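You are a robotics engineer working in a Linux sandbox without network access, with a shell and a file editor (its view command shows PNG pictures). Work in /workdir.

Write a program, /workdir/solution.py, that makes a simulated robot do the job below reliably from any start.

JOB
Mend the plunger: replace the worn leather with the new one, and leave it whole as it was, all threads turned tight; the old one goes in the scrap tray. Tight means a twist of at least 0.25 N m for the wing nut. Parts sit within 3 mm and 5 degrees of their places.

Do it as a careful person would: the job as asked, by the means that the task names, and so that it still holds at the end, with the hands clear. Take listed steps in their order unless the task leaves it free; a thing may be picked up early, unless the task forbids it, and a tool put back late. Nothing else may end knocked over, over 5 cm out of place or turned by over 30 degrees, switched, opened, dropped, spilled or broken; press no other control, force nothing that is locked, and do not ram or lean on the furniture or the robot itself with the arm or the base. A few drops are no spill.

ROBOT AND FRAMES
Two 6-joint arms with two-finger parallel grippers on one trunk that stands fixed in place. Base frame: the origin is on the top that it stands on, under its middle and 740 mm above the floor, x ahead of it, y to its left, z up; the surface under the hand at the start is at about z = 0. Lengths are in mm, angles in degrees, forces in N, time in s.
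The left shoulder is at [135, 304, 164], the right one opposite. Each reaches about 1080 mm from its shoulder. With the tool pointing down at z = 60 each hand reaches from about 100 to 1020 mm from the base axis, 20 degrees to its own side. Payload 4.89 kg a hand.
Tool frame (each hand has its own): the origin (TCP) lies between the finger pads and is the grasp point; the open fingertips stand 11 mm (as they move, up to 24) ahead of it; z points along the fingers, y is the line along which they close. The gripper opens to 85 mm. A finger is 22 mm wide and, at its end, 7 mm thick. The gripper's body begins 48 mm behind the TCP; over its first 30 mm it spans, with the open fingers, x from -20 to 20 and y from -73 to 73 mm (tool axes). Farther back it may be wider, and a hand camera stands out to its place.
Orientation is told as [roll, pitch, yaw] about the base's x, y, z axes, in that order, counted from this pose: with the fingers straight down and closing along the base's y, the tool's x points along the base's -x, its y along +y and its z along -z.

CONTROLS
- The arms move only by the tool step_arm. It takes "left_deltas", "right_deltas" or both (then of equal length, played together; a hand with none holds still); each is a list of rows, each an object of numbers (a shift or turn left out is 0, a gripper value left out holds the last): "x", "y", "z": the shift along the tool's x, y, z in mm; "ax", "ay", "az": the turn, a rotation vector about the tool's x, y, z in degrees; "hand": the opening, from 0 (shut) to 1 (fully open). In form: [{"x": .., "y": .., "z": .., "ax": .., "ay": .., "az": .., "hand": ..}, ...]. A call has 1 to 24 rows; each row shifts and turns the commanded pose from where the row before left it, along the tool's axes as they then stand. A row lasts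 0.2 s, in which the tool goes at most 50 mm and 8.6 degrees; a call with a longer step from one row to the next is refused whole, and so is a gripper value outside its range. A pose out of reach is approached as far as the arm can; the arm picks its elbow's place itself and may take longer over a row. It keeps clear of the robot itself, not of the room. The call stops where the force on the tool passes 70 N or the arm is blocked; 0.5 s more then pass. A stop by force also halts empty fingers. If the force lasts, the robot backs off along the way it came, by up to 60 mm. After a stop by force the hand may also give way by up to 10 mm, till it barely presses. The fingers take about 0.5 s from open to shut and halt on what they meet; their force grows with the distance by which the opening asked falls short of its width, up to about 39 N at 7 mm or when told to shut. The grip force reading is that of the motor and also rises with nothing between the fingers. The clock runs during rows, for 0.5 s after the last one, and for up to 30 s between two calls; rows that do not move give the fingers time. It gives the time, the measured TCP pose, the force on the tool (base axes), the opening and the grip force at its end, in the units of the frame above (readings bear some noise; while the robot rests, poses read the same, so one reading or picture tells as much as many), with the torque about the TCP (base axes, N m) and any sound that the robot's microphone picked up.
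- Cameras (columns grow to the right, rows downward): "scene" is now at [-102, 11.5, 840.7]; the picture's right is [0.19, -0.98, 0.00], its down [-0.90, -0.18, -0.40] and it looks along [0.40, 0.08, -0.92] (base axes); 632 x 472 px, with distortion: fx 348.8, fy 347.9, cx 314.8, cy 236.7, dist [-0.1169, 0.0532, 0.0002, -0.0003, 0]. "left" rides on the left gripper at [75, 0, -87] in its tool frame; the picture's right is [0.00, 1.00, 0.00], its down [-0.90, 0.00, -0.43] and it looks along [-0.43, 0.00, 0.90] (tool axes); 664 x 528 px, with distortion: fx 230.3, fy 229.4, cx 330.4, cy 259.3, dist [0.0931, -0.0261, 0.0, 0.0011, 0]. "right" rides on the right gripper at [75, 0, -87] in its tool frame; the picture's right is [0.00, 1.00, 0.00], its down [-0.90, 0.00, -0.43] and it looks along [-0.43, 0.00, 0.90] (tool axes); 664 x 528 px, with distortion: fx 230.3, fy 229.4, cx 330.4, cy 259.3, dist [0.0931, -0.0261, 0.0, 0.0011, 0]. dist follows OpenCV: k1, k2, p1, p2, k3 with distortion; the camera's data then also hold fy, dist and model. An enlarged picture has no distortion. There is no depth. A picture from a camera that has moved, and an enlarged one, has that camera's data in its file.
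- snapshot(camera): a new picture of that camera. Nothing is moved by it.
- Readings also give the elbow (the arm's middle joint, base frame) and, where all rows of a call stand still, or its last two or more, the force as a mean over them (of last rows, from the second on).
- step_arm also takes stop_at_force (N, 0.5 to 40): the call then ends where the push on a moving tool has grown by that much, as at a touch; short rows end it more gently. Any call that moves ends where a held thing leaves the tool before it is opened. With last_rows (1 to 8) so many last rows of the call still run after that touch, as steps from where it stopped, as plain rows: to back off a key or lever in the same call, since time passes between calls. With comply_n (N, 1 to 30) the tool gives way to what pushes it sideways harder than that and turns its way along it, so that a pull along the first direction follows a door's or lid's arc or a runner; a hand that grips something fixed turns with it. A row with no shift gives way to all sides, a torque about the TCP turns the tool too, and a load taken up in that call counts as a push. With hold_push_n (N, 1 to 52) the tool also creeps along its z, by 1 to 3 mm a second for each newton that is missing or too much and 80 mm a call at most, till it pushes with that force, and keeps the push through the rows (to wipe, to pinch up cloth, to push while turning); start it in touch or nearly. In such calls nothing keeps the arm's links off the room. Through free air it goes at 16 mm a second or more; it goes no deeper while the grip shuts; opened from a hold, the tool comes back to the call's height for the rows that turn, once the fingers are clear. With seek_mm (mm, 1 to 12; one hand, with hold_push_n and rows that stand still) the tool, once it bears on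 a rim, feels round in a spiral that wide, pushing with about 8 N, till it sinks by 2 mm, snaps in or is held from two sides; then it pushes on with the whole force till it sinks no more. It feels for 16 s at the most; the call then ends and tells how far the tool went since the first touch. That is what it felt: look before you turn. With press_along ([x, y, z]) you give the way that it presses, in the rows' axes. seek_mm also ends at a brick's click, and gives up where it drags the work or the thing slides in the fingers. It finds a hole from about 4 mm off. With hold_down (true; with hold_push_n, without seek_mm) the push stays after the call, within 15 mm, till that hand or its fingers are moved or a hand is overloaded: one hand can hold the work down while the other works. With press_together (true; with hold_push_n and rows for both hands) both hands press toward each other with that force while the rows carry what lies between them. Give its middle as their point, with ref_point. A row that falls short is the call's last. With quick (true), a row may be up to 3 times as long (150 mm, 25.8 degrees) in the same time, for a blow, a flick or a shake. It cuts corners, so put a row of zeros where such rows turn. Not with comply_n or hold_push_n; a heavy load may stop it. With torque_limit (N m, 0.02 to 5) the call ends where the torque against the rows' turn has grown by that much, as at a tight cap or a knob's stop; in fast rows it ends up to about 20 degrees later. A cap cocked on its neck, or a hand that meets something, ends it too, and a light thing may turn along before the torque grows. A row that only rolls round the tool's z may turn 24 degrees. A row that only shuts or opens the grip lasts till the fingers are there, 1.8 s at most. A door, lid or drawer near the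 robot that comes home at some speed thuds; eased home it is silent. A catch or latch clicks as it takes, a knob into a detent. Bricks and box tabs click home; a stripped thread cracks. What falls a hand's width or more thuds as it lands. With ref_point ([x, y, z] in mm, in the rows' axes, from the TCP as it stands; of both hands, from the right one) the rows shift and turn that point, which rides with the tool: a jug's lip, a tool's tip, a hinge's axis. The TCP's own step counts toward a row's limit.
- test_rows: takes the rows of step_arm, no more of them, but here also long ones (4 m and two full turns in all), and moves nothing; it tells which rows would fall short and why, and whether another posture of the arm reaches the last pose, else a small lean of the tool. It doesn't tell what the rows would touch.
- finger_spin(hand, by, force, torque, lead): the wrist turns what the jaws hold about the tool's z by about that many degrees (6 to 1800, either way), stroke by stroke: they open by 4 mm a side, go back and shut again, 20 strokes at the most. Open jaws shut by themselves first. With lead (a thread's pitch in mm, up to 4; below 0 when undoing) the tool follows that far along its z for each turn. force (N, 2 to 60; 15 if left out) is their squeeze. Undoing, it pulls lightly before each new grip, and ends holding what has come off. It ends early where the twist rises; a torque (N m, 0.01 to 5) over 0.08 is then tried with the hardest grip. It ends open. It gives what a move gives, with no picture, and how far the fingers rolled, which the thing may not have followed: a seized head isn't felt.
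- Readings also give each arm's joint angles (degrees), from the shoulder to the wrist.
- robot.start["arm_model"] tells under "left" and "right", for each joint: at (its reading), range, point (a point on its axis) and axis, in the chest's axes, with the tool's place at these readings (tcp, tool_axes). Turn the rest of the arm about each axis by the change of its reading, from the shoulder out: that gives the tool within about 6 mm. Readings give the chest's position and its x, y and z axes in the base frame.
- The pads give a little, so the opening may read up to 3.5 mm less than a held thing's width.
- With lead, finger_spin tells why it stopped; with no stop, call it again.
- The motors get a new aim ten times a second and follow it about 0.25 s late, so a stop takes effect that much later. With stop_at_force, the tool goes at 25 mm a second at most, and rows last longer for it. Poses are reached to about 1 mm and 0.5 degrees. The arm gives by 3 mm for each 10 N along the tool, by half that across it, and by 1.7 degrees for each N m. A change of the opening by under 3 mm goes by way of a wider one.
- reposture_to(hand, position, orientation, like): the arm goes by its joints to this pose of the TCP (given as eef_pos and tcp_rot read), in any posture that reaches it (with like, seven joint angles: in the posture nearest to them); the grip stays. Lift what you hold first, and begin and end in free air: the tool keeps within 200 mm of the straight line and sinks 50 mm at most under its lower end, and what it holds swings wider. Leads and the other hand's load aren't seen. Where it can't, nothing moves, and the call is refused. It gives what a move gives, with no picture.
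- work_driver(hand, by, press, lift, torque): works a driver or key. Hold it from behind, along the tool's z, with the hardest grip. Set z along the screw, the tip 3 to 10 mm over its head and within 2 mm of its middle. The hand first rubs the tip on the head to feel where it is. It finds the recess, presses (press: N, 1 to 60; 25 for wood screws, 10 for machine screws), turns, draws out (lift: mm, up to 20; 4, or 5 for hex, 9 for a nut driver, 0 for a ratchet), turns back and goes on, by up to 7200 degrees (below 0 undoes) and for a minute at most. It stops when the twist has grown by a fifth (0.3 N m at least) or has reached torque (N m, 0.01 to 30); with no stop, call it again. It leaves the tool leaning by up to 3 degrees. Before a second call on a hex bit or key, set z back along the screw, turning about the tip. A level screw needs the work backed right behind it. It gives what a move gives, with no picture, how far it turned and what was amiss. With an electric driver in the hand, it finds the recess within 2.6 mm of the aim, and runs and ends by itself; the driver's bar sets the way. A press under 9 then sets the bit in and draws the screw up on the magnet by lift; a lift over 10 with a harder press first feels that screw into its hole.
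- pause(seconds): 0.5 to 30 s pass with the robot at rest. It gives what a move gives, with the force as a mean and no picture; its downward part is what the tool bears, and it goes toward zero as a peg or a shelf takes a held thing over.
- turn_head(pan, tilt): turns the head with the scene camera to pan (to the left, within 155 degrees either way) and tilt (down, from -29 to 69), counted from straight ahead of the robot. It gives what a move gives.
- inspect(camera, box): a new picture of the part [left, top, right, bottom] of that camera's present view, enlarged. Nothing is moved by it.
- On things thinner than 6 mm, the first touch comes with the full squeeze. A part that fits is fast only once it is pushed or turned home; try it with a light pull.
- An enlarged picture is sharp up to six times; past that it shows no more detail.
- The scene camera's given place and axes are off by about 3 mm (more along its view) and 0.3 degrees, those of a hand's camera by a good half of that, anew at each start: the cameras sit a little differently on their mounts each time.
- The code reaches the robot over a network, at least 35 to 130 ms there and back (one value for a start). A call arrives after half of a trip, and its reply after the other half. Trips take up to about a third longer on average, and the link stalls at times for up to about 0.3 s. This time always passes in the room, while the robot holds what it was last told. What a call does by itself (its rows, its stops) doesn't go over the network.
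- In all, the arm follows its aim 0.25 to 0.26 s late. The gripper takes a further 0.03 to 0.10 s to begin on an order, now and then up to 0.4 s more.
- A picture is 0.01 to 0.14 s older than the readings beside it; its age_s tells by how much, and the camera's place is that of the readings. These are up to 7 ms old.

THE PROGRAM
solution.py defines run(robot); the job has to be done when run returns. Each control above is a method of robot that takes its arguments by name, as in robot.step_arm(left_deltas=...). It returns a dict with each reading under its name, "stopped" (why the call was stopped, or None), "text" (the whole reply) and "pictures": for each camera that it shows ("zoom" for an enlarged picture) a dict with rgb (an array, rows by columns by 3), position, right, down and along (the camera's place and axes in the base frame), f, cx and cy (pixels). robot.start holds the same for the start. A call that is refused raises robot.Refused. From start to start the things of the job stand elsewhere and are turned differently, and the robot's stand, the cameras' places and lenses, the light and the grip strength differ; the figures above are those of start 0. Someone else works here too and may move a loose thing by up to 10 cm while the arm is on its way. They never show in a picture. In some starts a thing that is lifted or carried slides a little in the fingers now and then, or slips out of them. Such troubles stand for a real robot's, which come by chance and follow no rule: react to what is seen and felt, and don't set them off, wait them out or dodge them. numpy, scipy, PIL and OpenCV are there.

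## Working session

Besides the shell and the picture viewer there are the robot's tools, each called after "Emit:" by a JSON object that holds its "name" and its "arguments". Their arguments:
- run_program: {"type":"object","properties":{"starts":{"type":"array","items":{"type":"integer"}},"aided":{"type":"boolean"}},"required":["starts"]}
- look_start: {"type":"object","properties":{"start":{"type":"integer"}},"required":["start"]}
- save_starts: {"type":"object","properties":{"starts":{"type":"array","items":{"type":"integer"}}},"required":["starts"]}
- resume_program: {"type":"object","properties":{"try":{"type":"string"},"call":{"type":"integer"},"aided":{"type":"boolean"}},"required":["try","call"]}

Start 0 reads:
time_s: 0.0
left_eef_pos: [542.6, 574.0, 320.3]
left_tcp_rot: [0.0, 0.0, 0.0]
left_wrist_force: [0.0, 0.9, -0.6]
left_wrist_torque: [0.03, -0.01, -0.04]
left_opening: 85.2
left_grasp_force: 0.1
left_joint angles: [-33.0, -0.3, 0.0, 94.2, 93.9, 90.0, -33.0]
left_elbow: [62.7, 411.9, 591.0]
right_eef_pos: [474.6, 4.0, 384.4]
right_tcp_rot: [0.0, 0.0, 0.0]
right_wrist_force: [0.3, -0.4, -0.3]
right_wrist_torque: [0.02, 0.03, 0.0]
right_opening: 85.0
right_grasp_force: 0.1
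right_joint angles: [32.6, 12.0, 0.0, 71.1, 83.2, 90.0, 32.6]
right_elbow: [129.0, -365.0, 578.6]
chest position: [-0.1, 0.0, 164.0]
chest axes: [[1.0, 0.0, 0.0], [0.0, 1.0, 0.0], [0.0, 0.0, 1.0]]
head pan, tilt: [11.2, 66.2]
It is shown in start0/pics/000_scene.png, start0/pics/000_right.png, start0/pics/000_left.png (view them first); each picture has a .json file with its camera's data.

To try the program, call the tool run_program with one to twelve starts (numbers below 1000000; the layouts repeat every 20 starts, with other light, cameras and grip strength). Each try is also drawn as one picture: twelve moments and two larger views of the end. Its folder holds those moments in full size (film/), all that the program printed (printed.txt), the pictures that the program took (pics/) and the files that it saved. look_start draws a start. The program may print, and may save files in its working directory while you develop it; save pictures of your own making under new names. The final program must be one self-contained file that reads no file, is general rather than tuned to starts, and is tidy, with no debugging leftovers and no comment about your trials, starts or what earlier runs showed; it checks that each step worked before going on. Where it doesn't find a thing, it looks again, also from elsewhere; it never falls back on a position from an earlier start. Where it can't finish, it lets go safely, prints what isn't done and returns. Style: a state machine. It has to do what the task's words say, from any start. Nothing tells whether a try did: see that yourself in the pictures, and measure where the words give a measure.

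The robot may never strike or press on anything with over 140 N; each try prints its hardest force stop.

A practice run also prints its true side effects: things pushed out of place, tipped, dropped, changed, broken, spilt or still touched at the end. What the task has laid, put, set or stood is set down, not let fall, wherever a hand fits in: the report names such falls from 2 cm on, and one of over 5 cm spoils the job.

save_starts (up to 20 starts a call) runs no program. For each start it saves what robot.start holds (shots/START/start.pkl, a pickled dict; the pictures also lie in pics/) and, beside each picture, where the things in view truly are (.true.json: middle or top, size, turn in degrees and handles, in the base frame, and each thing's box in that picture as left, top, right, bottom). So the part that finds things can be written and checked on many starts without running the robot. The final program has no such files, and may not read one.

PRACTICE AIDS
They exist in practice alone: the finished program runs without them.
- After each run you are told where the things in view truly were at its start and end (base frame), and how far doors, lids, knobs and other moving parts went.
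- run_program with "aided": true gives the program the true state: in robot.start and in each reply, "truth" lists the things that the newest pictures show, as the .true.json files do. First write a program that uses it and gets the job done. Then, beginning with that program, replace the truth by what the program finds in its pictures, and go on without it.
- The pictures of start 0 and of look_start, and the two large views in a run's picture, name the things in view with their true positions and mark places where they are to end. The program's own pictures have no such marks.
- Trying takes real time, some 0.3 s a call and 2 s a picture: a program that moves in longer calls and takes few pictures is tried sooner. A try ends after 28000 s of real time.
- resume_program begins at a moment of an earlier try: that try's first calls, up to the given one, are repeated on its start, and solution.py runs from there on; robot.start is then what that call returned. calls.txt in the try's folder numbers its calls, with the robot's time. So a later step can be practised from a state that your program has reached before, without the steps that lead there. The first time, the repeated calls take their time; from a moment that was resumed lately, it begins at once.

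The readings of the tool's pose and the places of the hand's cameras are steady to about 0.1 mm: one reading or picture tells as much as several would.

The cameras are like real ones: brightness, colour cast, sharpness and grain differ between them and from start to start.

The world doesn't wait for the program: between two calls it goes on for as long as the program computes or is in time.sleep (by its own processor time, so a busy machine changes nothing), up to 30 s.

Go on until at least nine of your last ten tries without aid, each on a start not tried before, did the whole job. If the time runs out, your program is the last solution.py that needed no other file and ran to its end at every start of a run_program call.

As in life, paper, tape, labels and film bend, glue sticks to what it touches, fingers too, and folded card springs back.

```bash
cd /workdir; ls -laR . | head -50; cat start0/pics/*.json; nproc; free -g; python3 -c "import cv2, numpy, scipy; print(cv2.__version__, numpy.__version__, scipy.__version__)"; pip list 2>/dev/null
```

```text
.:
total 16
drwxr-xr-x  4 agent agent 4096 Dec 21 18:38 .
drwxr-xr-x 22 root  root  4096 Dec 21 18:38 ..
drwxr-xr-x  2 agent agent 4096 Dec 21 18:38 pics
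drwxr-xr-x  3 agent agent 4096 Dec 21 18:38 start0

./pics:
total 8
drwxr-xr-x 2 agent agent 4096 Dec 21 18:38 .
drwxr-xr-x 4 agent agent 4096 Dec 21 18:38 ..

./start0:
total 12
drwxr-xr-x 3 agent agent 4096 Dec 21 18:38 .
drwxr-xr-x 4 agent agent 4096 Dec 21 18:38 ..
drwxr-xr-x 2 agent agent 4096 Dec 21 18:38 pics

./start0/pics:
total 1252
drwxr-xr-x 2 agent agent   4096 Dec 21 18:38 .
drwxr-xr-x 3 agent agent   4096 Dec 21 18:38 ..
-rw-r--r-- 1 agent agent    265 Jan  1  1970 000_left.json
-rw-r--r-- 1 agent agent 399449 Jan  1  1970 000_left.png
-rw-r--r-- 1 agent agent    265 Jan  1  1970 000_right.json
-rw-r--r-- 1 agent agent 466768 Jan  1  1970 000_right.png
-rw-r--r-- 1 agent agent    273 Jan  1  1970 000_scene.json
-rw-r--r-- 1 agent agent 392857 Jan  1  1970 000_scene.png
{"position": [467.4, 574.1, 406.8], "right": [0.0012, 1.0, 0.0], "down": [0.9031, -0.0011, 0.4294], "along": [0.4294, -0.0004, -0.9031], "f": 230.3, "cx": 330.4, "cy": 259.3, "fy": 229.4, "dist": [0.0931, -0.0261, 0.0, 0.0011, 0], "model": "radial", "age_s": 0.026}{"position": [400.8, 4.0, 472.3], "right": [0.0012, 1.0, 0.0001], "down": [0.9029, -0.001, 0.4298], "along": [0.4298, -0.0005, -0.9029], "f": 230.3, "cx": 330.4, "cy": 259.3, "fy": 229.4, "dist": [0.0931, -0.0261, 0.0, 0.0011, 0], "model": "radial", "age_s": 0.051}{"position": [-102.0, 11.5, 840.7], "right": [0.1948, -0.9808, 0.0], "down": [-0.8974, -0.1783, -0.4035], "along": [0.3958, 0.0786, -0.915], "f": 348.8, "cx": 314.8, "cy": 236.7, "fy": 347.9, "dist": [-0.1169, 0.0532, 0.0002, -0.0003, 0], "model": "radial", "age_s": 0.019}2
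               total        used        free      shared  buff/cache   available
Mem:               3           0           3           0           0           3
Swap:              0           0           0
4.12.0 2.3.5 1.16.1
```

View /workdir/start0/pics/000_scene.png

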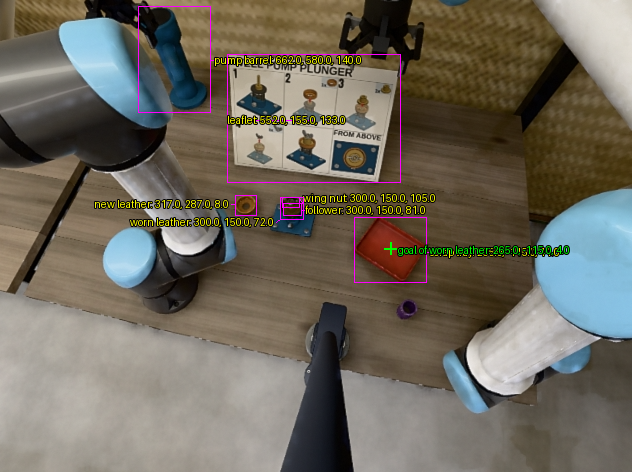

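View /workdir/start0/pics/000_right.png

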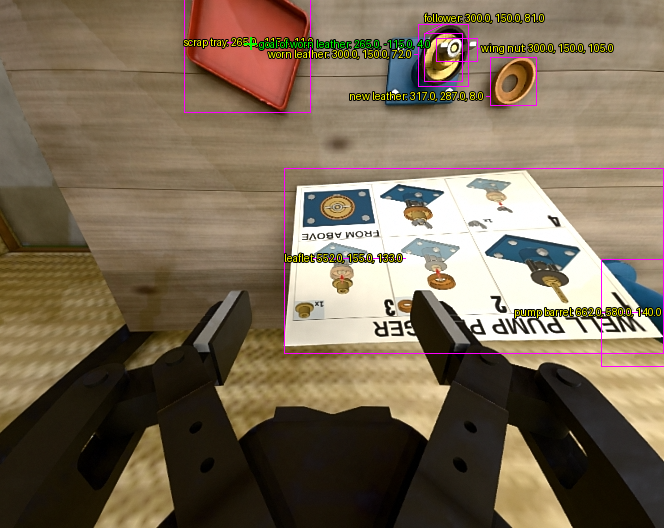

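View /workdir/start0/pics/000_left.png

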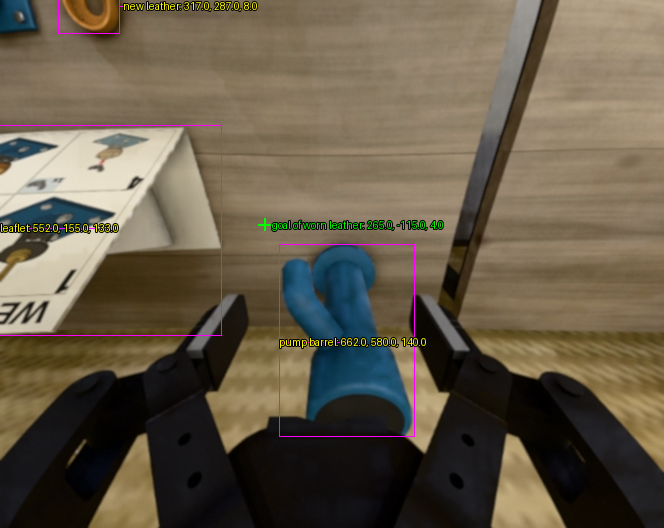

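Emit:
{"name": "save_starts", "arguments": {"starts": [0,1,2,3,4,5,6,7,8,9,10,11,12,13,14,15,16,17,18,19]}}

```text
shots/0: start.pkl, pics/000_scene.true.json, pics/000_right.true.json, pics/000_left.true.json
shots/1: start.pkl, pics/000_scene.true.json, pics/000_right.true.json, pics/000_left.true.json
shots/2: start.pkl, pics/000_scene.true.json, pics/000_right.true.json, pics/000_left.true.json
shots/3: start.pkl, pics/000_scene.true.json, pics/000_right.true.json, pics/000_left.true.json
shots/4: start.pkl, pics/000_scene.true.json, pics/000_right.true.json, pics/000_left.true.json
shots/5: start.pkl, pics/000_scene.true.json, pics/000_right.true.json, pics/000_left.true.json
shots/6: start.pkl, pics/000_scene.true.json, pics/000_right.true.json, pics/000_left.true.json
shots/7: start.pkl, pics/000_scene.true.json, pics/000_right.true.json, pics/000_left.true.json
shots/8: start.pkl, pics/000_scene.true.json, pics/000_right.true.json, pics/000_left.true.json
shots/9: start.pkl, pics/000_scene.true.json, pics/000_right.true.json, pics/000_left.true.json
shots/10: start.pkl, pics/000_scene.true.json, pics/000_right.true.json, pics/000_left.true.json
shots/11: start.pkl, pics/000_scene.true.json, pics/000_right.true.json, pics/000_left.true.json
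shots/12: start.pkl, pics/000_scene.true.json, pics/000_right.true.json, pics/000_left.true.json
shots/13: start.pkl, pics/000_scene.true.json, pics/000_right.true.json, pics/000_left.true.json
shots/14: start.pkl, pics/000_scene.true.json, pics/000_right.true.json, pics/000_left.true.json
shots/15: start.pkl, pics/000_scene.true.json, pics/000_right.true.json, pics/000_left.true.json
shots/16: start.pkl, pics/000_scene.true.json, pics/000_right.true.json, pics/000_left.true.json
shots/17: start.pkl, pics/000_scene.true.json, pics/000_right.true.json, pics/000_left.true.json
shots/18: start.pkl, pics/000_scene.true.json, pics/000_right.true.json, pics/000_left.true.json
shots/19: start.pkl, pics/000_scene.true.json, pics/000_right.true.json, pics/000_left.true.json
```

```bash
cd /workdir; ls -R shots/0; cat shots/0/pics/000_scene.true.json; echo; python3 -c "
import pickle
d=pickle.load(open('shots/0/start.pkl','rb'))
for k,v in d.items():
    if k=='pictures':
        for c,p in v.items(): print(c,{a:(b if a!='rgb' else b.shape) for a,b in p.items()})
    else: print(k,':',v)
"
```

```text
shots/0:
pics
start.pkl

shots/0/pics:
000_left.json
000_left.png
000_left.true.json
000_right.json
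000_right.png
000_right.true.json
000_scene.json
000_scene.png
000_scene.true.json
{"time_s": 0.0, "things": [{"name": "new leather", "centre": [317.0, 287.0, 8.0], "size": [56.0, 56.0, 16.0], "yaw": -13.0, "tilt": 0, "foot_top_z": [0.0, 16.0], "box": [235, 195, 256, 215]}, {"name": "follower", "centre": [300.0, 150.0, 81.0], "size": [46.0, 46.0, 27.0], "yaw": -90.0, "tilt": 0, "foot_top_z": [68.0, 94.0], "box": [283, 203, 301, 215]}, {"name": "wing nut", "centre": [300.0, 150.0, 105.0], "size": [42.0, 17.0, 22.0], "yaw": -90.0, "tilt": 0, "foot_top_z": [94.0, 116.0], "box": [282, 197, 299, 207]}, {"name": "worn leather", "centre": [300.0, 150.0, 72.0], "size": [56.0, 56.0, 16.0], "yaw": -90.0, "tilt": 0, "foot_top_z": [64.0, 80.0], "box": [280, 197, 303, 219]}, {"name": "scrap tray", "top": [265.0, -115.0, 4.0], "size": [136.0, 106.0], "yaw": -115.0}, {"name": "pump barrel", "centre": [662.0, 580.0, 140.0], "size": [124.0, 193.0, 280.0], "yaw": -55.0, "tilt": 0, "foot_top_z": [0.0, 280.0], "box": [138, 6, 210, 112]}, {"name": "leaflet", "centre": [552.0, 155.0, 133.0], "size": [420.0, 193.0, 265.0], "yaw": -87.0, "tilt": 0, "foot_top_z": [0.0, 265.0], "box": [227, 54, 400, 182]}, {"name": "scrap tray", "centre": [265.0, -115.0, 11.0], "size": [150.0, 120.0, 22.0], "yaw": -115.0, "tilt": 0, "foot_top_z": [0.0, 22.0], "box": [354, 217, 426, 282]}]}
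stopped : None
text : time_s: 0.0
left_eef_pos: [542.6, 574.0, 320.3]
left_tcp_rot: [0.0, 0.0, 0.0]
left_wrist_force: [0.0, 0.9, -0.6]
left_wrist_torque: [0.03, -0.01, -0.04]
left_opening: 85.2
left_grasp_force: 0.1
left_joint angles: [-33.0, -0.3, 0.0, 94.2, 93.9, 90.0, -33.0]
left_elbow: [62.7, 411.9, 591.0]
right_eef_pos: [474.6, 4.0, 384.4]
right_tcp_rot: [0.0, 0.0, 0.0]
right_wrist_force: [0.3, -0.4, -0.3]
right_wrist_torque: [0.02, 0.03, 0.0]
right_opening: 85.0
right_grasp_force: 0.1
right_joint angles: [32.6, 12.0, 0.0, 71.1, 83.2, 90.0, 32.6]
right_elbow: [129.0, -365.0, 578.6]
chest position: [-0.1, 0.0, 164.0]
chest axes: [[1.0, 0.0, 0.0], [0.0, 1.0, 0.0], [0.0, 0.0, 1.0]]
head pan, tilt: [11.2, 66.2]
time_s : 0.0
left_eef_pos : [542.6, 574.0, 320.3]
left_tcp_rot : [0.0, 0.0, 0.0]
left_wrist_force : [0.0, 0.9, -0.6]
left_wrist_torque : [0.03, -0.01, -0.04]
left_opening : 85.2
left_grasp_force : 0.1
left_joint angles : [-33.0, -0.3, 0.0, 94.2, 93.9, 90.0, -33.0]
left_elbow : [62.7, 411.9, 591.0]
right_eef_pos : [474.6, 4.0, 384.4]
right_tcp_rot : [0.0, 0.0, 0.0]
right_wrist_force : [0.3, -0.4, -0.3]
right_wrist_torque : [0.02, 0.03, 0.0]
right_opening : 85.0
right_grasp_force : 0.1
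right_joint angles : [32.6, 12.0, 0.0, 71.1, 83.2, 90.0, 32.6]
right_elbow : [129.0, -365.0, 578.6]
chest position : [-0.1, 0.0, 164.0]
chest axes : [[1.0, 0.0, 0.0], [0.0, 1.0, 0.0], [0.0, 0.0, 1.0]]
head pan, tilt : [11.2, 66.2]
scene {'position': array([-102. ,   11.5,  840.7]), 'right': array([ 0.1948, -0.9808,  0.    ]), 'down': array([-0.8974, -0.1783, -0.4035]), 'along': array([ 0.3958,  0.0786, -0.915 ]), 'f': 348.8, 'cx': 314.8, 'cy': 236.7, 'fy': 347.9, 'dist': array([-0.1169,  0.0532,  0.0002, -0.0003,  0.    ]), 'model': 'radial', 'age_s': 0.019, 'rgb': (472, 632, 3)}
right {'position': array([400.8,   4. , 472.3]), 'right': array([1.2e-03, 1.0e+00, 1.0e-04]), 'down': array([ 0.9029, -0.001 ,  0.4298]), 'along': array([ 4.298e-01, -5.000e-04, -9.029e-01]), 'f': 230.3, 'cx': 330.4, 'cy': 259.3, 'fy': 229.4, 'dist': array([ 0.0931, -0.0261,  0.    ,  0.0011,  0.    ]), 'model': 'radial', 'age_s': 0.051, 'rgb': (528, 664, 3)}
left {'position': array([467.4, 574.1, 406.8]), 'right': array([0.0012, 1.    , 0.    ]), 'down': array([ 0.9031, -0.0011,  0.4294]), 'along': array([ 4.294e-01, -4.000e-04, -9.031e-01]), 'f': 230.3, 'cx': 330.4, 'cy': 259.3, 'fy': 229.4, 'dist': array([ 0.0931, -0.0261,  0.    ,  0.0011,  0.    ]), 'model': 'radial', 'age_s': 0.026, 'rgb': (528, 664, 3)}
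arm_model : {'left': {'at': [-33.03, -0.33, 0.0, 94.24, 93.91, 90.0, -33.03], 'range': [[-170.0, 170.0], [-95.0, 112.0], [0.0, 0.0], [2.0, 164.0], [-66.0, 273.0], [-170.0, 170.0], [-175.0, 175.0]], 'point': [[60.0, 420.0, 0.0], [135.2, 304.3, 0.0], [135.2, 304.3, 0.0], [61.8, 412.8, 425.0], [389.7, 626.0, 398.3], [458.9, 519.5, 398.3], [542.7, 574.0, 298.3]], 'axis': [[0.0, 0.0, -1.0], [-0.5451, 0.8384, 0.0], [0.0, 0.0, 0.0], [-0.5451, 0.8384, 0.0], [0.5451, -0.8384, 0.0], [0.8384, 0.5451, 0.0], [0.0, 0.0001, 1.0]], 'slides': [False, False, False, False, False, False, False], 'tcp': [542.7, 574.0, 156.3], 'tool_axes': [[-1.0, 0.0, 0.0], [0.0, 1.0, -0.0001], [0.0, -0.0001, -1.0]]}, 'right': {'at': [32.59, 12.03, 0.0, 71.13, 83.17, 90.0, 32.59], 'range': [[-170.0, 170.0], [-95.0, 112.0], [0.0, 0.0], [2.0, 164.0], [-66.0, 273.0], [-170.0, 170.0], [-175.0, 175.0]], 'point': [[60.0, -420.0, 0.0], [-14.3, -303.7, 0.0], [-14.3, -303.7, 0.0], [130.9, -366.4, 415.7], [458.8, -156.8, 462.3], [390.4, -49.7, 462.3], [474.7, 4.1, 362.3]], 'axis': [[0.0, 0.0, 1.0], [-0.5386, 0.8426, 0.0], [0.0, 0.0, 0.0], [-0.5386, 0.8426, 0.0], [0.5386, -0.8426, 0.0], [-0.8426, -0.5386, -0.0001], [0.0, 0.0001, -1.0]], 'slides': [False, False, False, False, False, False, False], 'tcp': [474.7, 4.1, 220.3], 'tool_axes': [[-1.0, 0.0, 0.0], [0.0, 1.0, 0.0001], [0.0, 0.0001, -1.0]]}}
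```

```bash
cd /workdir; python3 -c "
import json,glob
for s in range(20):
    seen={}
    for c in ['scene','left','right']:
        d=json.load(open(f'shots/{s}/pics/000_{c}.true.json'))
        L=d if isinstance(d,list) else d.get('things',d)
        for t in L:
            seen.setdefault(t['name'],t)
    print(s)
    for n,t in seen.items(): print('   ',{k:v for k,v in t.items() if k!='box'})
"
```

```text
0
    {'name': 'new leather', 'centre': [317.0, 287.0, 8.0], 'size': [56.0, 56.0, 16.0], 'yaw': -13.0, 'tilt': 0, 'foot_top_z': [0.0, 16.0]}
    {'name': 'follower', 'centre': [300.0, 150.0, 81.0], 'size': [46.0, 46.0, 27.0], 'yaw': -90.0, 'tilt': 0, 'foot_top_z': [68.0, 94.0]}
    {'name': 'wing nut', 'centre': [300.0, 150.0, 105.0], 'size': [42.0, 17.0, 22.0], 'yaw': -90.0, 'tilt': 0, 'foot_top_z': [94.0, 116.0]}
    {'name': 'worn leather', 'centre': [300.0, 150.0, 72.0], 'size': [56.0, 56.0, 16.0], 'yaw': -90.0, 'tilt': 0, 'foot_top_z': [64.0, 80.0]}
    {'name': 'scrap tray', 'top': [265.0, -115.0, 4.0], 'size': [136.0, 106.0], 'yaw': -115.0}
    {'name': 'pump barrel', 'centre': [662.0, 580.0, 140.0], 'size': [124.0, 193.0, 280.0], 'yaw': -55.0, 'tilt': 0, 'foot_top_z': [0.0, 280.0]}
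    {'name': 'leaflet', 'centre': [552.0, 155.0, 133.0], 'size': [420.0, 193.0, 265.0], 'yaw': -87.0, 'tilt': 0, 'foot_top_z': [0.0, 265.0]}
1
    {'name': 'new leather', 'centre': [264.0, 137.0, 8.0], 'size': [56.0, 56.0, 16.0], 'yaw': 153.0, 'tilt': 0, 'foot_top_z': [0.0, 16.0]}
    {'name': 'scrap tray', 'top': [178.0, -136.0, 4.0], 'size': [136.0, 106.0], 'yaw': -111.0}
    {'name': 'pump barrel', 'centre': [612.0, 430.0, 140.0], 'size': [124.0, 193.0, 280.0], 'yaw': -55.0, 'tilt': 0, 'foot_top_z': [0.0, 280.0]}
    {'name': 'leaflet', 'centre': [574.0, -56.0, 133.0], 'size': [420.0, 193.0, 265.0], 'yaw': -102.0, 'tilt': 0, 'foot_top_z': [0.0, 265.0]}
2
    {'name': 'leaflet', 'centre': [473.0, 85.0, 133.0], 'size': [420.0, 193.0, 265.0], 'yaw': -80.0, 'tilt': 0, 'foot_top_z': [0.0, 265.0]}
    {'name': 'pump barrel', 'centre': [562.0, 430.0, 140.0], 'size': [124.0, 193.0, 280.0], 'yaw': -55.0, 'tilt': 0, 'foot_top_z': [0.0, 280.0]}
3
    {'name': 'new leather', 'centre': [282.0, 34.0, 8.0], 'size': [56.0, 56.0, 16.0], 'yaw': 23.0, 'tilt': 0, 'foot_top_z': [0.0, 16.0]}
    {'name': 'scrap tray', 'top': [220.0, -160.0, 4.0], 'size': [136.0, 106.0], 'yaw': -95.0}
    {'name': 'pump barrel', 'centre': [562.0, 480.0, 140.0], 'size': [124.0, 193.0, 280.0], 'yaw': -55.0, 'tilt': 0, 'foot_top_z': [0.0, 280.0]}
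    {'name': 'leaflet', 'centre': [546.0, 44.0, 133.0], 'size': [420.0, 193.0, 265.0], 'yaw': -74.0, 'tilt': 0, 'foot_top_z': [0.0, 265.0]}
4
    {'name': 'new leather', 'centre': [354.0, 318.0, 8.0], 'size': [56.0, 56.0, 16.0], 'yaw': 145.0, 'tilt': 0, 'foot_top_z': [0.0, 16.0]}
    {'name': 'follower', 'centre': [300.0, 150.0, 81.0], 'size': [46.0, 46.0, 27.0], 'yaw': -90.0, 'tilt': 0, 'foot_top_z': [68.0, 94.0]}
    {'name': 'wing nut', 'centre': [300.0, 150.0, 105.0], 'size': [42.0, 17.0, 22.0], 'yaw': -90.0, 'tilt': 0, 'foot_top_z': [94.0, 116.0]}
    {'name': 'worn leather', 'centre': [300.0, 150.0, 72.0], 'size': [56.0, 56.0, 16.0], 'yaw': -90.0, 'tilt': 0, 'foot_top_z': [64.0, 80.0]}
    {'name': 'leaflet', 'centre': [595.0, 58.0, 133.0], 'size': [420.0, 193.0, 265.0], 'yaw': -106.0, 'tilt': 0, 'foot_top_z': [0.0, 265.0]}
    {'name': 'pump barrel', 'centre': [662.0, 580.0, 140.0], 'size': [124.0, 193.0, 280.0], 'yaw': -55.0, 'tilt': 0, 'foot_top_z': [0.0, 280.0]}
    {'name': 'scrap tray', 'centre': [251.0, -24.0, 11.0], 'size': [150.0, 120.0, 22.0], 'yaw': -58.0, 'tilt': 0, 'foot_top_z': [0.0, 22.0]}
5
    {'name': 'new leather', 'centre': [260.0, 250.0, 8.0], 'size': [56.0, 56.0, 16.0], 'yaw': -178.0, 'tilt': 0, 'foot_top_z': [0.0, 16.0]}
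    {'name': 'follower', 'centre': [250.0, 100.0, 81.0], 'size': [46.0, 46.0, 27.0], 'yaw': -90.0, 'tilt': 0, 'foot_top_z': [68.0, 94.0]}
    {'name': 'worn leather', 'centre': [250.0, 100.0, 72.0], 'size': [56.0, 56.0, 16.0], 'yaw': -90.0, 'tilt': 0, 'foot_top_z': [64.0, 80.0]}
    {'name': 'scrap tray', 'top': [334.0, -115.0, 4.0], 'size': [136.0, 106.0], 'yaw': -59.0}
    {'name': 'pump barrel', 'centre': [612.0, 530.0, 140.0], 'size': [124.0, 193.0, 280.0], 'yaw': -55.0, 'tilt': 0, 'foot_top_z': [0.0, 280.0]}
    {'name': 'leaflet', 'centre': [597.0, 106.0, 133.0], 'size': [420.0, 193.0, 265.0], 'yaw': -107.0, 'tilt': 0, 'foot_top_z': [0.0, 265.0]}
6
    {'name': 'new leather', 'centre': [243.0, 346.0, 8.0], 'size': [56.0, 56.0, 16.0], 'yaw': -78.0, 'tilt': 0, 'foot_top_z': [0.0, 16.0]}
    {'name': 'follower', 'centre': [300.0, 100.0, 81.0], 'size': [46.0, 46.0, 27.0], 'yaw': -90.0, 'tilt': 0, 'foot_top_z': [68.0, 94.0]}
    {'name': 'wing nut', 'centre': [300.0, 100.0, 105.0], 'size': [42.0, 17.0, 22.0], 'yaw': -90.0, 'tilt': 0, 'foot_top_z': [94.0, 116.0]}
    {'name': 'worn leather', 'centre': [300.0, 100.0, 72.0], 'size': [56.0, 56.0, 16.0], 'yaw': -90.0, 'tilt': 0, 'foot_top_z': [64.0, 80.0]}
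    {'name': 'scrap tray', 'top': [291.0, -105.0, 4.0], 'size': [136.0, 106.0], 'yaw': -115.0}
    {'name': 'leaflet', 'centre': [515.0, 122.0, 133.0], 'size': [420.0, 193.0, 265.0], 'yaw': -90.0, 'tilt': 0, 'foot_top_z': [0.0, 265.0]}
    {'name': 'pump barrel', 'centre': [662.0, 530.0, 140.0], 'size': [124.0, 193.0, 280.0], 'yaw': -55.0, 'tilt': 0, 'foot_top_z': [0.0, 280.0]}
7
    {'name': 'new leather', 'centre': [325.0, 174.0, 8.0], 'size': [56.0, 56.0, 16.0], 'yaw': -163.0, 'tilt': 0, 'foot_top_z': [0.0, 16.0]}
    {'name': 'follower', 'centre': [300.0, 0.0, 81.0], 'size': [46.0, 46.0, 27.0], 'yaw': -90.0, 'tilt': 0, 'foot_top_z': [68.0, 94.0]}
    {'name': 'wing nut', 'centre': [300.0, 0.0, 105.0], 'size': [42.0, 17.0, 22.0], 'yaw': -90.0, 'tilt': 0, 'foot_top_z': [94.0, 116.0]}
    {'name': 'worn leather', 'centre': [300.0, 0.0, 72.0], 'size': [56.0, 56.0, 16.0], 'yaw': -90.0, 'tilt': 0, 'foot_top_z': [64.0, 80.0]}
    {'name': 'scrap tray', 'top': [370.0, -153.0, 4.0], 'size': [136.0, 106.0], 'yaw': -64.0}
    {'name': 'leaflet', 'centre': [620.0, -78.0, 133.0], 'size': [420.0, 193.0, 265.0], 'yaw': -104.0, 'tilt': 0, 'foot_top_z': [0.0, 265.0]}
    {'name': 'pump barrel', 'centre': [662.0, 430.0, 140.0], 'size': [124.0, 193.0, 280.0], 'yaw': -55.0, 'tilt': 0, 'foot_top_z': [0.0, 280.0]}
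8
    {'name': 'new leather', 'centre': [484.0, 18.0, 8.0], 'size': [56.0, 56.0, 16.0], 'yaw': 67.0, 'tilt': 0, 'foot_top_z': [0.0, 16.0]}
    {'name': 'follower', 'centre': [300.0, 0.0, 81.0], 'size': [46.0, 46.0, 27.0], 'yaw': -90.0, 'tilt': 0, 'foot_top_z': [68.0, 94.0]}
    {'name': 'wing nut', 'centre': [300.0, 0.0, 105.0], 'size': [42.0, 17.0, 22.0], 'yaw': -90.0, 'tilt': 0, 'foot_top_z': [94.0, 116.0]}
    {'name': 'worn leather', 'centre': [300.0, 0.0, 72.0], 'size': [56.0, 56.0, 16.0], 'yaw': -90.0, 'tilt': 0, 'foot_top_z': [64.0, 80.0]}
    {'name': 'scrap tray', 'top': [286.0, -215.0, 4.0], 'size': [136.0, 106.0], 'yaw': -105.0}
    {'name': 'leaflet', 'centre': [679.0, 5.0, 133.0], 'size': [420.0, 193.0, 265.0], 'yaw': -82.0, 'tilt': 0, 'foot_top_z': [0.0, 265.0]}
9
    {'name': 'new leather', 'centre': [390.0, 358.0, 8.0], 'size': [56.0, 56.0, 16.0], 'yaw': -19.0, 'tilt': 0, 'foot_top_z': [0.0, 16.0]}
    {'name': 'follower', 'centre': [300.0, 150.0, 81.0], 'size': [46.0, 46.0, 27.0], 'yaw': -90.0, 'tilt': 0, 'foot_top_z': [68.0, 94.0]}
    {'name': 'wing nut', 'centre': [300.0, 150.0, 105.0], 'size': [42.0, 17.0, 22.0], 'yaw': -90.0, 'tilt': 0, 'foot_top_z': [94.0, 116.0]}
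    {'name': 'worn leather', 'centre': [300.0, 150.0, 72.0], 'size': [56.0, 56.0, 16.0], 'yaw': -90.0, 'tilt': 0, 'foot_top_z': [64.0, 80.0]}
    {'name': 'scrap tray', 'top': [261.0, -22.0, 4.0], 'size': [136.0, 106.0], 'yaw': -123.0}
    {'name': 'pump barrel', 'centre': [662.0, 580.0, 140.0], 'size': [124.0, 193.0, 280.0], 'yaw': -55.0, 'tilt': 0, 'foot_top_z': [0.0, 280.0]}
    {'name': 'leaflet', 'centre': [597.0, 79.0, 133.0], 'size': [420.0, 193.0, 265.0], 'yaw': -100.0, 'tilt': 0, 'foot_top_z': [0.0, 265.0]}
10
    {'name': 'new leather', 'centre': [348.0, 160.0, 8.0], 'size': [56.0, 56.0, 16.0], 'yaw': 53.0, 'tilt': 0, 'foot_top_z': [0.0, 16.0]}
    {'name': 'follower', 'centre': [250.0, 50.0, 81.0], 'size': [46.0, 46.0, 27.0], 'yaw': -90.0, 'tilt': 0, 'foot_top_z': [68.0, 94.0]}
    {'name': 'wing nut', 'centre': [250.0, 50.0, 105.0], 'size': [42.0, 17.0, 22.0], 'yaw': -90.0, 'tilt': 0, 'foot_top_z': [94.0, 116.0]}
    {'name': 'worn leather', 'centre': [250.0, 50.0, 72.0], 'size': [56.0, 56.0, 16.0], 'yaw': -90.0, 'tilt': 0, 'foot_top_z': [64.0, 80.0]}
    {'name': 'leaflet', 'centre': [555.0, 122.0, 133.0], 'size': [420.0, 193.0, 265.0], 'yaw': -106.0, 'tilt': 0, 'foot_top_z': [0.0, 265.0]}
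    {'name': 'pump barrel', 'centre': [612.0, 480.0, 140.0], 'size': [124.0, 193.0, 280.0], 'yaw': -55.0, 'tilt': 0, 'foot_top_z': [0.0, 280.0]}
11
    {'name': 'new leather', 'centre': [292.0, 185.0, 8.0], 'size': [56.0, 56.0, 16.0], 'yaw': -87.0, 'tilt': 0, 'foot_top_z': [0.0, 16.0]}
    {'name': 'follower', 'centre': [300.0, 50.0, 81.0], 'size': [46.0, 46.0, 27.0], 'yaw': -90.0, 'tilt': 0, 'foot_top_z': [68.0, 94.0]}
    {'name': 'wing nut', 'centre': [300.0, 50.0, 105.0], 'size': [42.0, 17.0, 22.0], 'yaw': -90.0, 'tilt': 0, 'foot_top_z': [94.0, 116.0]}
    {'name': 'worn leather', 'centre': [300.0, 50.0, 72.0], 'size': [56.0, 56.0, 16.0], 'yaw': -90.0, 'tilt': 0, 'foot_top_z': [64.0, 80.0]}
    {'name': 'scrap tray', 'top': [341.0, -209.0, 4.0], 'size': [136.0, 106.0], 'yaw': -85.0}
    {'name': 'leaflet', 'centre': [612.0, -3.0, 133.0], 'size': [420.0, 193.0, 265.0], 'yaw': -107.0, 'tilt': 0, 'foot_top_z': [0.0, 265.0]}
    {'name': 'pump barrel', 'centre': [662.0, 480.0, 140.0], 'size': [124.0, 193.0, 280.0], 'yaw': -55.0, 'tilt': 0, 'foot_top_z': [0.0, 280.0]}
12
    {'name': 'new leather', 'centre': [203.0, 261.0, 8.0], 'size': [56.0, 56.0, 16.0], 'yaw': -117.0, 'tilt': 0, 'foot_top_z': [0.0, 16.0]}
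    {'name': 'follower', 'centre': [250.0, 150.0, 81.0], 'size': [46.0, 46.0, 27.0], 'yaw': -90.0, 'tilt': 0, 'foot_top_z': [68.0, 94.0]}
    {'name': 'wing nut', 'centre': [250.0, 150.0, 105.0], 'size': [42.0, 17.0, 22.0], 'yaw': -90.0, 'tilt': 0, 'foot_top_z': [94.0, 116.0]}
    {'name': 'worn leather', 'centre': [250.0, 150.0, 72.0], 'size': [56.0, 56.0, 16.0], 'yaw': -90.0, 'tilt': 0, 'foot_top_z': [64.0, 80.0]}
    {'name': 'scrap tray', 'top': [178.0, -15.0, 4.0], 'size': [136.0, 106.0], 'yaw': -112.0}
    {'name': 'leaflet', 'centre': [598.0, 115.0, 133.0], 'size': [420.0, 193.0, 265.0], 'yaw': -82.0, 'tilt': 0, 'foot_top_z': [0.0, 265.0]}
    {'name': 'pump barrel', 'centre': [612.0, 580.0, 140.0], 'size': [124.0, 193.0, 280.0], 'yaw': -55.0, 'tilt': 0, 'foot_top_z': [0.0, 280.0]}
13
    {'name': 'new leather', 'centre': [347.0, 54.0, 8.0], 'size': [56.0, 56.0, 16.0], 'yaw': 77.0, 'tilt': 0, 'foot_top_z': [0.0, 16.0]}
    {'name': 'follower', 'centre': [250.0, 0.0, 81.0], 'size': [46.0, 46.0, 27.0], 'yaw': -90.0, 'tilt': 0, 'foot_top_z': [68.0, 94.0]}
    {'name': 'worn leather', 'centre': [250.0, 0.0, 72.0], 'size': [56.0, 56.0, 16.0], 'yaw': -90.0, 'tilt': 0, 'foot_top_z': [64.0, 80.0]}
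    {'name': 'leaflet', 'centre': [558.0, -94.0, 133.0], 'size': [420.0, 193.0, 265.0], 'yaw': -101.0, 'tilt': 0, 'foot_top_z': [0.0, 265.0]}
    {'name': 'pump barrel', 'centre': [612.0, 430.0, 140.0], 'size': [124.0, 193.0, 280.0], 'yaw': -55.0, 'tilt': 0, 'foot_top_z': [0.0, 280.0]}
14
    {'name': 'new leather', 'centre': [267.0, 232.0, 8.0], 'size': [56.0, 56.0, 16.0], 'yaw': -55.0, 'tilt': 0, 'foot_top_z': [0.0, 16.0]}
    {'name': 'scrap tray', 'top': [278.0, -82.0, 4.0], 'size': [136.0, 106.0], 'yaw': -123.0}
    {'name': 'pump barrel', 'centre': [562.0, 480.0, 140.0], 'size': [124.0, 193.0, 280.0], 'yaw': -55.0, 'tilt': 0, 'foot_top_z': [0.0, 280.0]}
    {'name': 'leaflet', 'centre': [553.0, 86.0, 133.0], 'size': [420.0, 193.0, 265.0], 'yaw': -75.0, 'tilt': 0, 'foot_top_z': [0.0, 265.0]}
15
    {'name': 'new leather', 'centre': [257.0, 363.0, 8.0], 'size': [56.0, 56.0, 16.0], 'yaw': -87.0, 'tilt': 0, 'foot_top_z': [0.0, 16.0]}
    {'name': 'follower', 'centre': [300.0, 100.0, 81.0], 'size': [46.0, 46.0, 27.0], 'yaw': -90.0, 'tilt': 0, 'foot_top_z': [68.0, 94.0]}
    {'name': 'worn leather', 'centre': [300.0, 100.0, 72.0], 'size': [56.0, 56.0, 16.0], 'yaw': -90.0, 'tilt': 0, 'foot_top_z': [64.0, 80.0]}
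    {'name': 'pump barrel', 'centre': [662.0, 530.0, 140.0], 'size': [124.0, 193.0, 280.0], 'yaw': -55.0, 'tilt': 0, 'foot_top_z': [0.0, 280.0]}
    {'name': 'leaflet', 'centre': [591.0, 95.0, 133.0], 'size': [420.0, 193.0, 265.0], 'yaw': -92.0, 'tilt': 0, 'foot_top_z': [0.0, 265.0]}
    {'name': 'scrap tray', 'centre': [264.0, -52.0, 11.0], 'size': [150.0, 120.0, 22.0], 'yaw': -117.0, 'tilt': 0, 'foot_top_z': [0.0, 22.0]}
16
    {'name': 'new leather', 'centre': [128.0, 146.0, 8.0], 'size': [56.0, 56.0, 16.0], 'yaw': -92.0, 'tilt': 0, 'foot_top_z': [0.0, 16.0]}
    {'name': 'worn leather', 'centre': [250.0, 50.0, 72.0], 'size': [56.0, 56.0, 16.0], 'yaw': -90.0, 'tilt': 0, 'foot_top_z': [64.0, 80.0]}
    {'name': 'scrap tray', 'top': [274.0, -190.0, 4.0], 'size': [136.0, 106.0], 'yaw': -119.0}
    {'name': 'leaflet', 'centre': [502.0, 34.0, 133.0], 'size': [420.0, 193.0, 265.0], 'yaw': -94.0, 'tilt': 0, 'foot_top_z': [0.0, 265.0]}
    {'name': 'pump barrel', 'centre': [612.0, 480.0, 140.0], 'size': [124.0, 193.0, 280.0], 'yaw': -55.0, 'tilt': 0, 'foot_top_z': [0.0, 280.0]}
17
    {'name': 'scrap tray', 'top': [251.0, -228.0, 4.0], 'size': [136.0, 106.0], 'yaw': -70.0}
    {'name': 'pump barrel', 'centre': [612.0, 480.0, 140.0], 'size': [124.0, 193.0, 280.0], 'yaw': -55.0, 'tilt': 0, 'foot_top_z': [0.0, 280.0]}
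    {'name': 'leaflet', 'centre': [508.0, -50.0, 133.0], 'size': [420.0, 193.0, 265.0], 'yaw': -93.0, 'tilt': 0, 'foot_top_z': [0.0, 265.0]}
18
    {'name': 'new leather', 'centre': [394.0, 193.0, 8.0], 'size': [56.0, 56.0, 16.0], 'yaw': -51.0, 'tilt': 0, 'foot_top_z': [0.0, 16.0]}
    {'name': 'worn leather', 'centre': [300.0, 100.0, 72.0], 'size': [56.0, 56.0, 16.0], 'yaw': -90.0, 'tilt': 0, 'foot_top_z': [64.0, 80.0]}
    {'name': 'scrap tray', 'top': [326.0, -172.0, 4.0], 'size': [136.0, 106.0], 'yaw': -100.0}
    {'name': 'pump barrel', 'centre': [662.0, 530.0, 140.0], 'size': [124.0, 193.0, 280.0], 'yaw': -55.0, 'tilt': 0, 'foot_top_z': [0.0, 280.0]}
    {'name': 'leaflet', 'centre': [611.0, 133.0, 133.0], 'size': [420.0, 193.0, 265.0], 'yaw': -72.0, 'tilt': 0, 'foot_top_z': [0.0, 265.0]}
19
    {'name': 'new leather', 'centre': [401.0, 230.0, 8.0], 'size': [56.0, 56.0, 16.0], 'yaw': -21.0, 'tilt': 0, 'foot_top_z': [0.0, 16.0]}
    {'name': 'follower', 'centre': [300.0, 150.0, 81.0], 'size': [46.0, 46.0, 27.0], 'yaw': -90.0, 'tilt': 0, 'foot_top_z': [68.0, 94.0]}
    {'name': 'wing nut', 'centre': [300.0, 150.0, 105.0], 'size': [42.0, 17.0, 22.0], 'yaw': -90.0, 'tilt': 0, 'foot_top_z': [94.0, 116.0]}
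    {'name': 'worn leather', 'centre': [300.0, 150.0, 72.0], 'size': [56.0, 56.0, 16.0], 'yaw': -90.0, 'tilt': 0, 'foot_top_z': [64.0, 80.0]}
    {'name': 'scrap tray', 'top': [252.0, -125.0, 4.0], 'size': [136.0, 106.0], 'yaw': -118.0}
    {'name': 'pump barrel', 'centre': [662.0, 580.0, 140.0], 'size': [124.0, 193.0, 280.0], 'yaw': -55.0, 'tilt': 0, 'foot_top_z': [0.0, 280.0]}
    {'name': 'leaflet', 'centre': [601.0, 74.0, 133.0], 'size': [420.0, 193.0, 265.0], 'yaw': -79.0, 'tilt': 0, 'foot_top_z': [0.0, 265.0]}
```

```bash
cd /workdir; mkdir -p tmp; python3 -c "
import pickle,cv2,numpy as np
ims=[]
for s in range(20):
    d=pickle.load(open(f'shots/{s}/start.pkl','rb'))
    im=d['pictures']['scene']['rgb'][:,:,::-1].copy()
    cv2.putText(im,str(s),(5,30),0,1,(0,255,255),2)
    ims.append(im)
    print(s,d['left_eef_pos'],d['right_eef_pos'],d['left_tcp_rot'],d['right_tcp_rot'],d['head pan, tilt'],d['pictures']['scene']['position'],d['chest position'],d['left_joint angles'],d['right_joint angles'])
for k in range(4):
    L=ims[k*6:k*6+6]
    while len(L)<6: L.append(np.zeros_like(ims[0]))
    cv2.imwrite(f'tmp/sc{k}.jpg',np.vstack([np.hstack(L[:3]),np.hstack(L[3:])]))
"
```

```text
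0 [542.6, 574.0, 320.3] [474.6, 4.0, 384.4] [0.0, 0.0, 0.0] [0.0, 0.0, 0.0] [11.2, 66.2] [-102.    11.5  840.7] [-0.1, 0.0, 164.0] [-33.0, -0.3, 0.0, 94.2, 93.9, 90.0, -33.0] [32.6, 12.0, 0.0, 71.1, 83.2, 90.0, 32.6]Traceback (most recent call last):
  File "<string>", line 9, in <module>
    print(s,d['left_eef_pos'],d['right_eef_pos'],d['left_tcp_rot'],d['right_tcp_rot'],d['head pan, tilt'],d['pictures']['scene']['position'],d['chest position'],d['left_joint angles'],d['right_joint angles'])
                                                                                      ~^^^^^^^^^^^^^^^^^^
KeyError: 'head pan, tilt'
```

View /workdir/tmp/sc0.jpg

```text
The path /workdir/tmp/sc0.jpg does not exist. Please provide a valid path.
```

View /workdir/tmp/sc1.jpg

```text
The path /workdir/tmp/sc1.jpg does not exist. Please provide a valid path.
```

View /workdir/tmp/sc2.jpg

```text
The path /workdir/tmp/sc2.jpg does not exist. Please provide a valid path.
```

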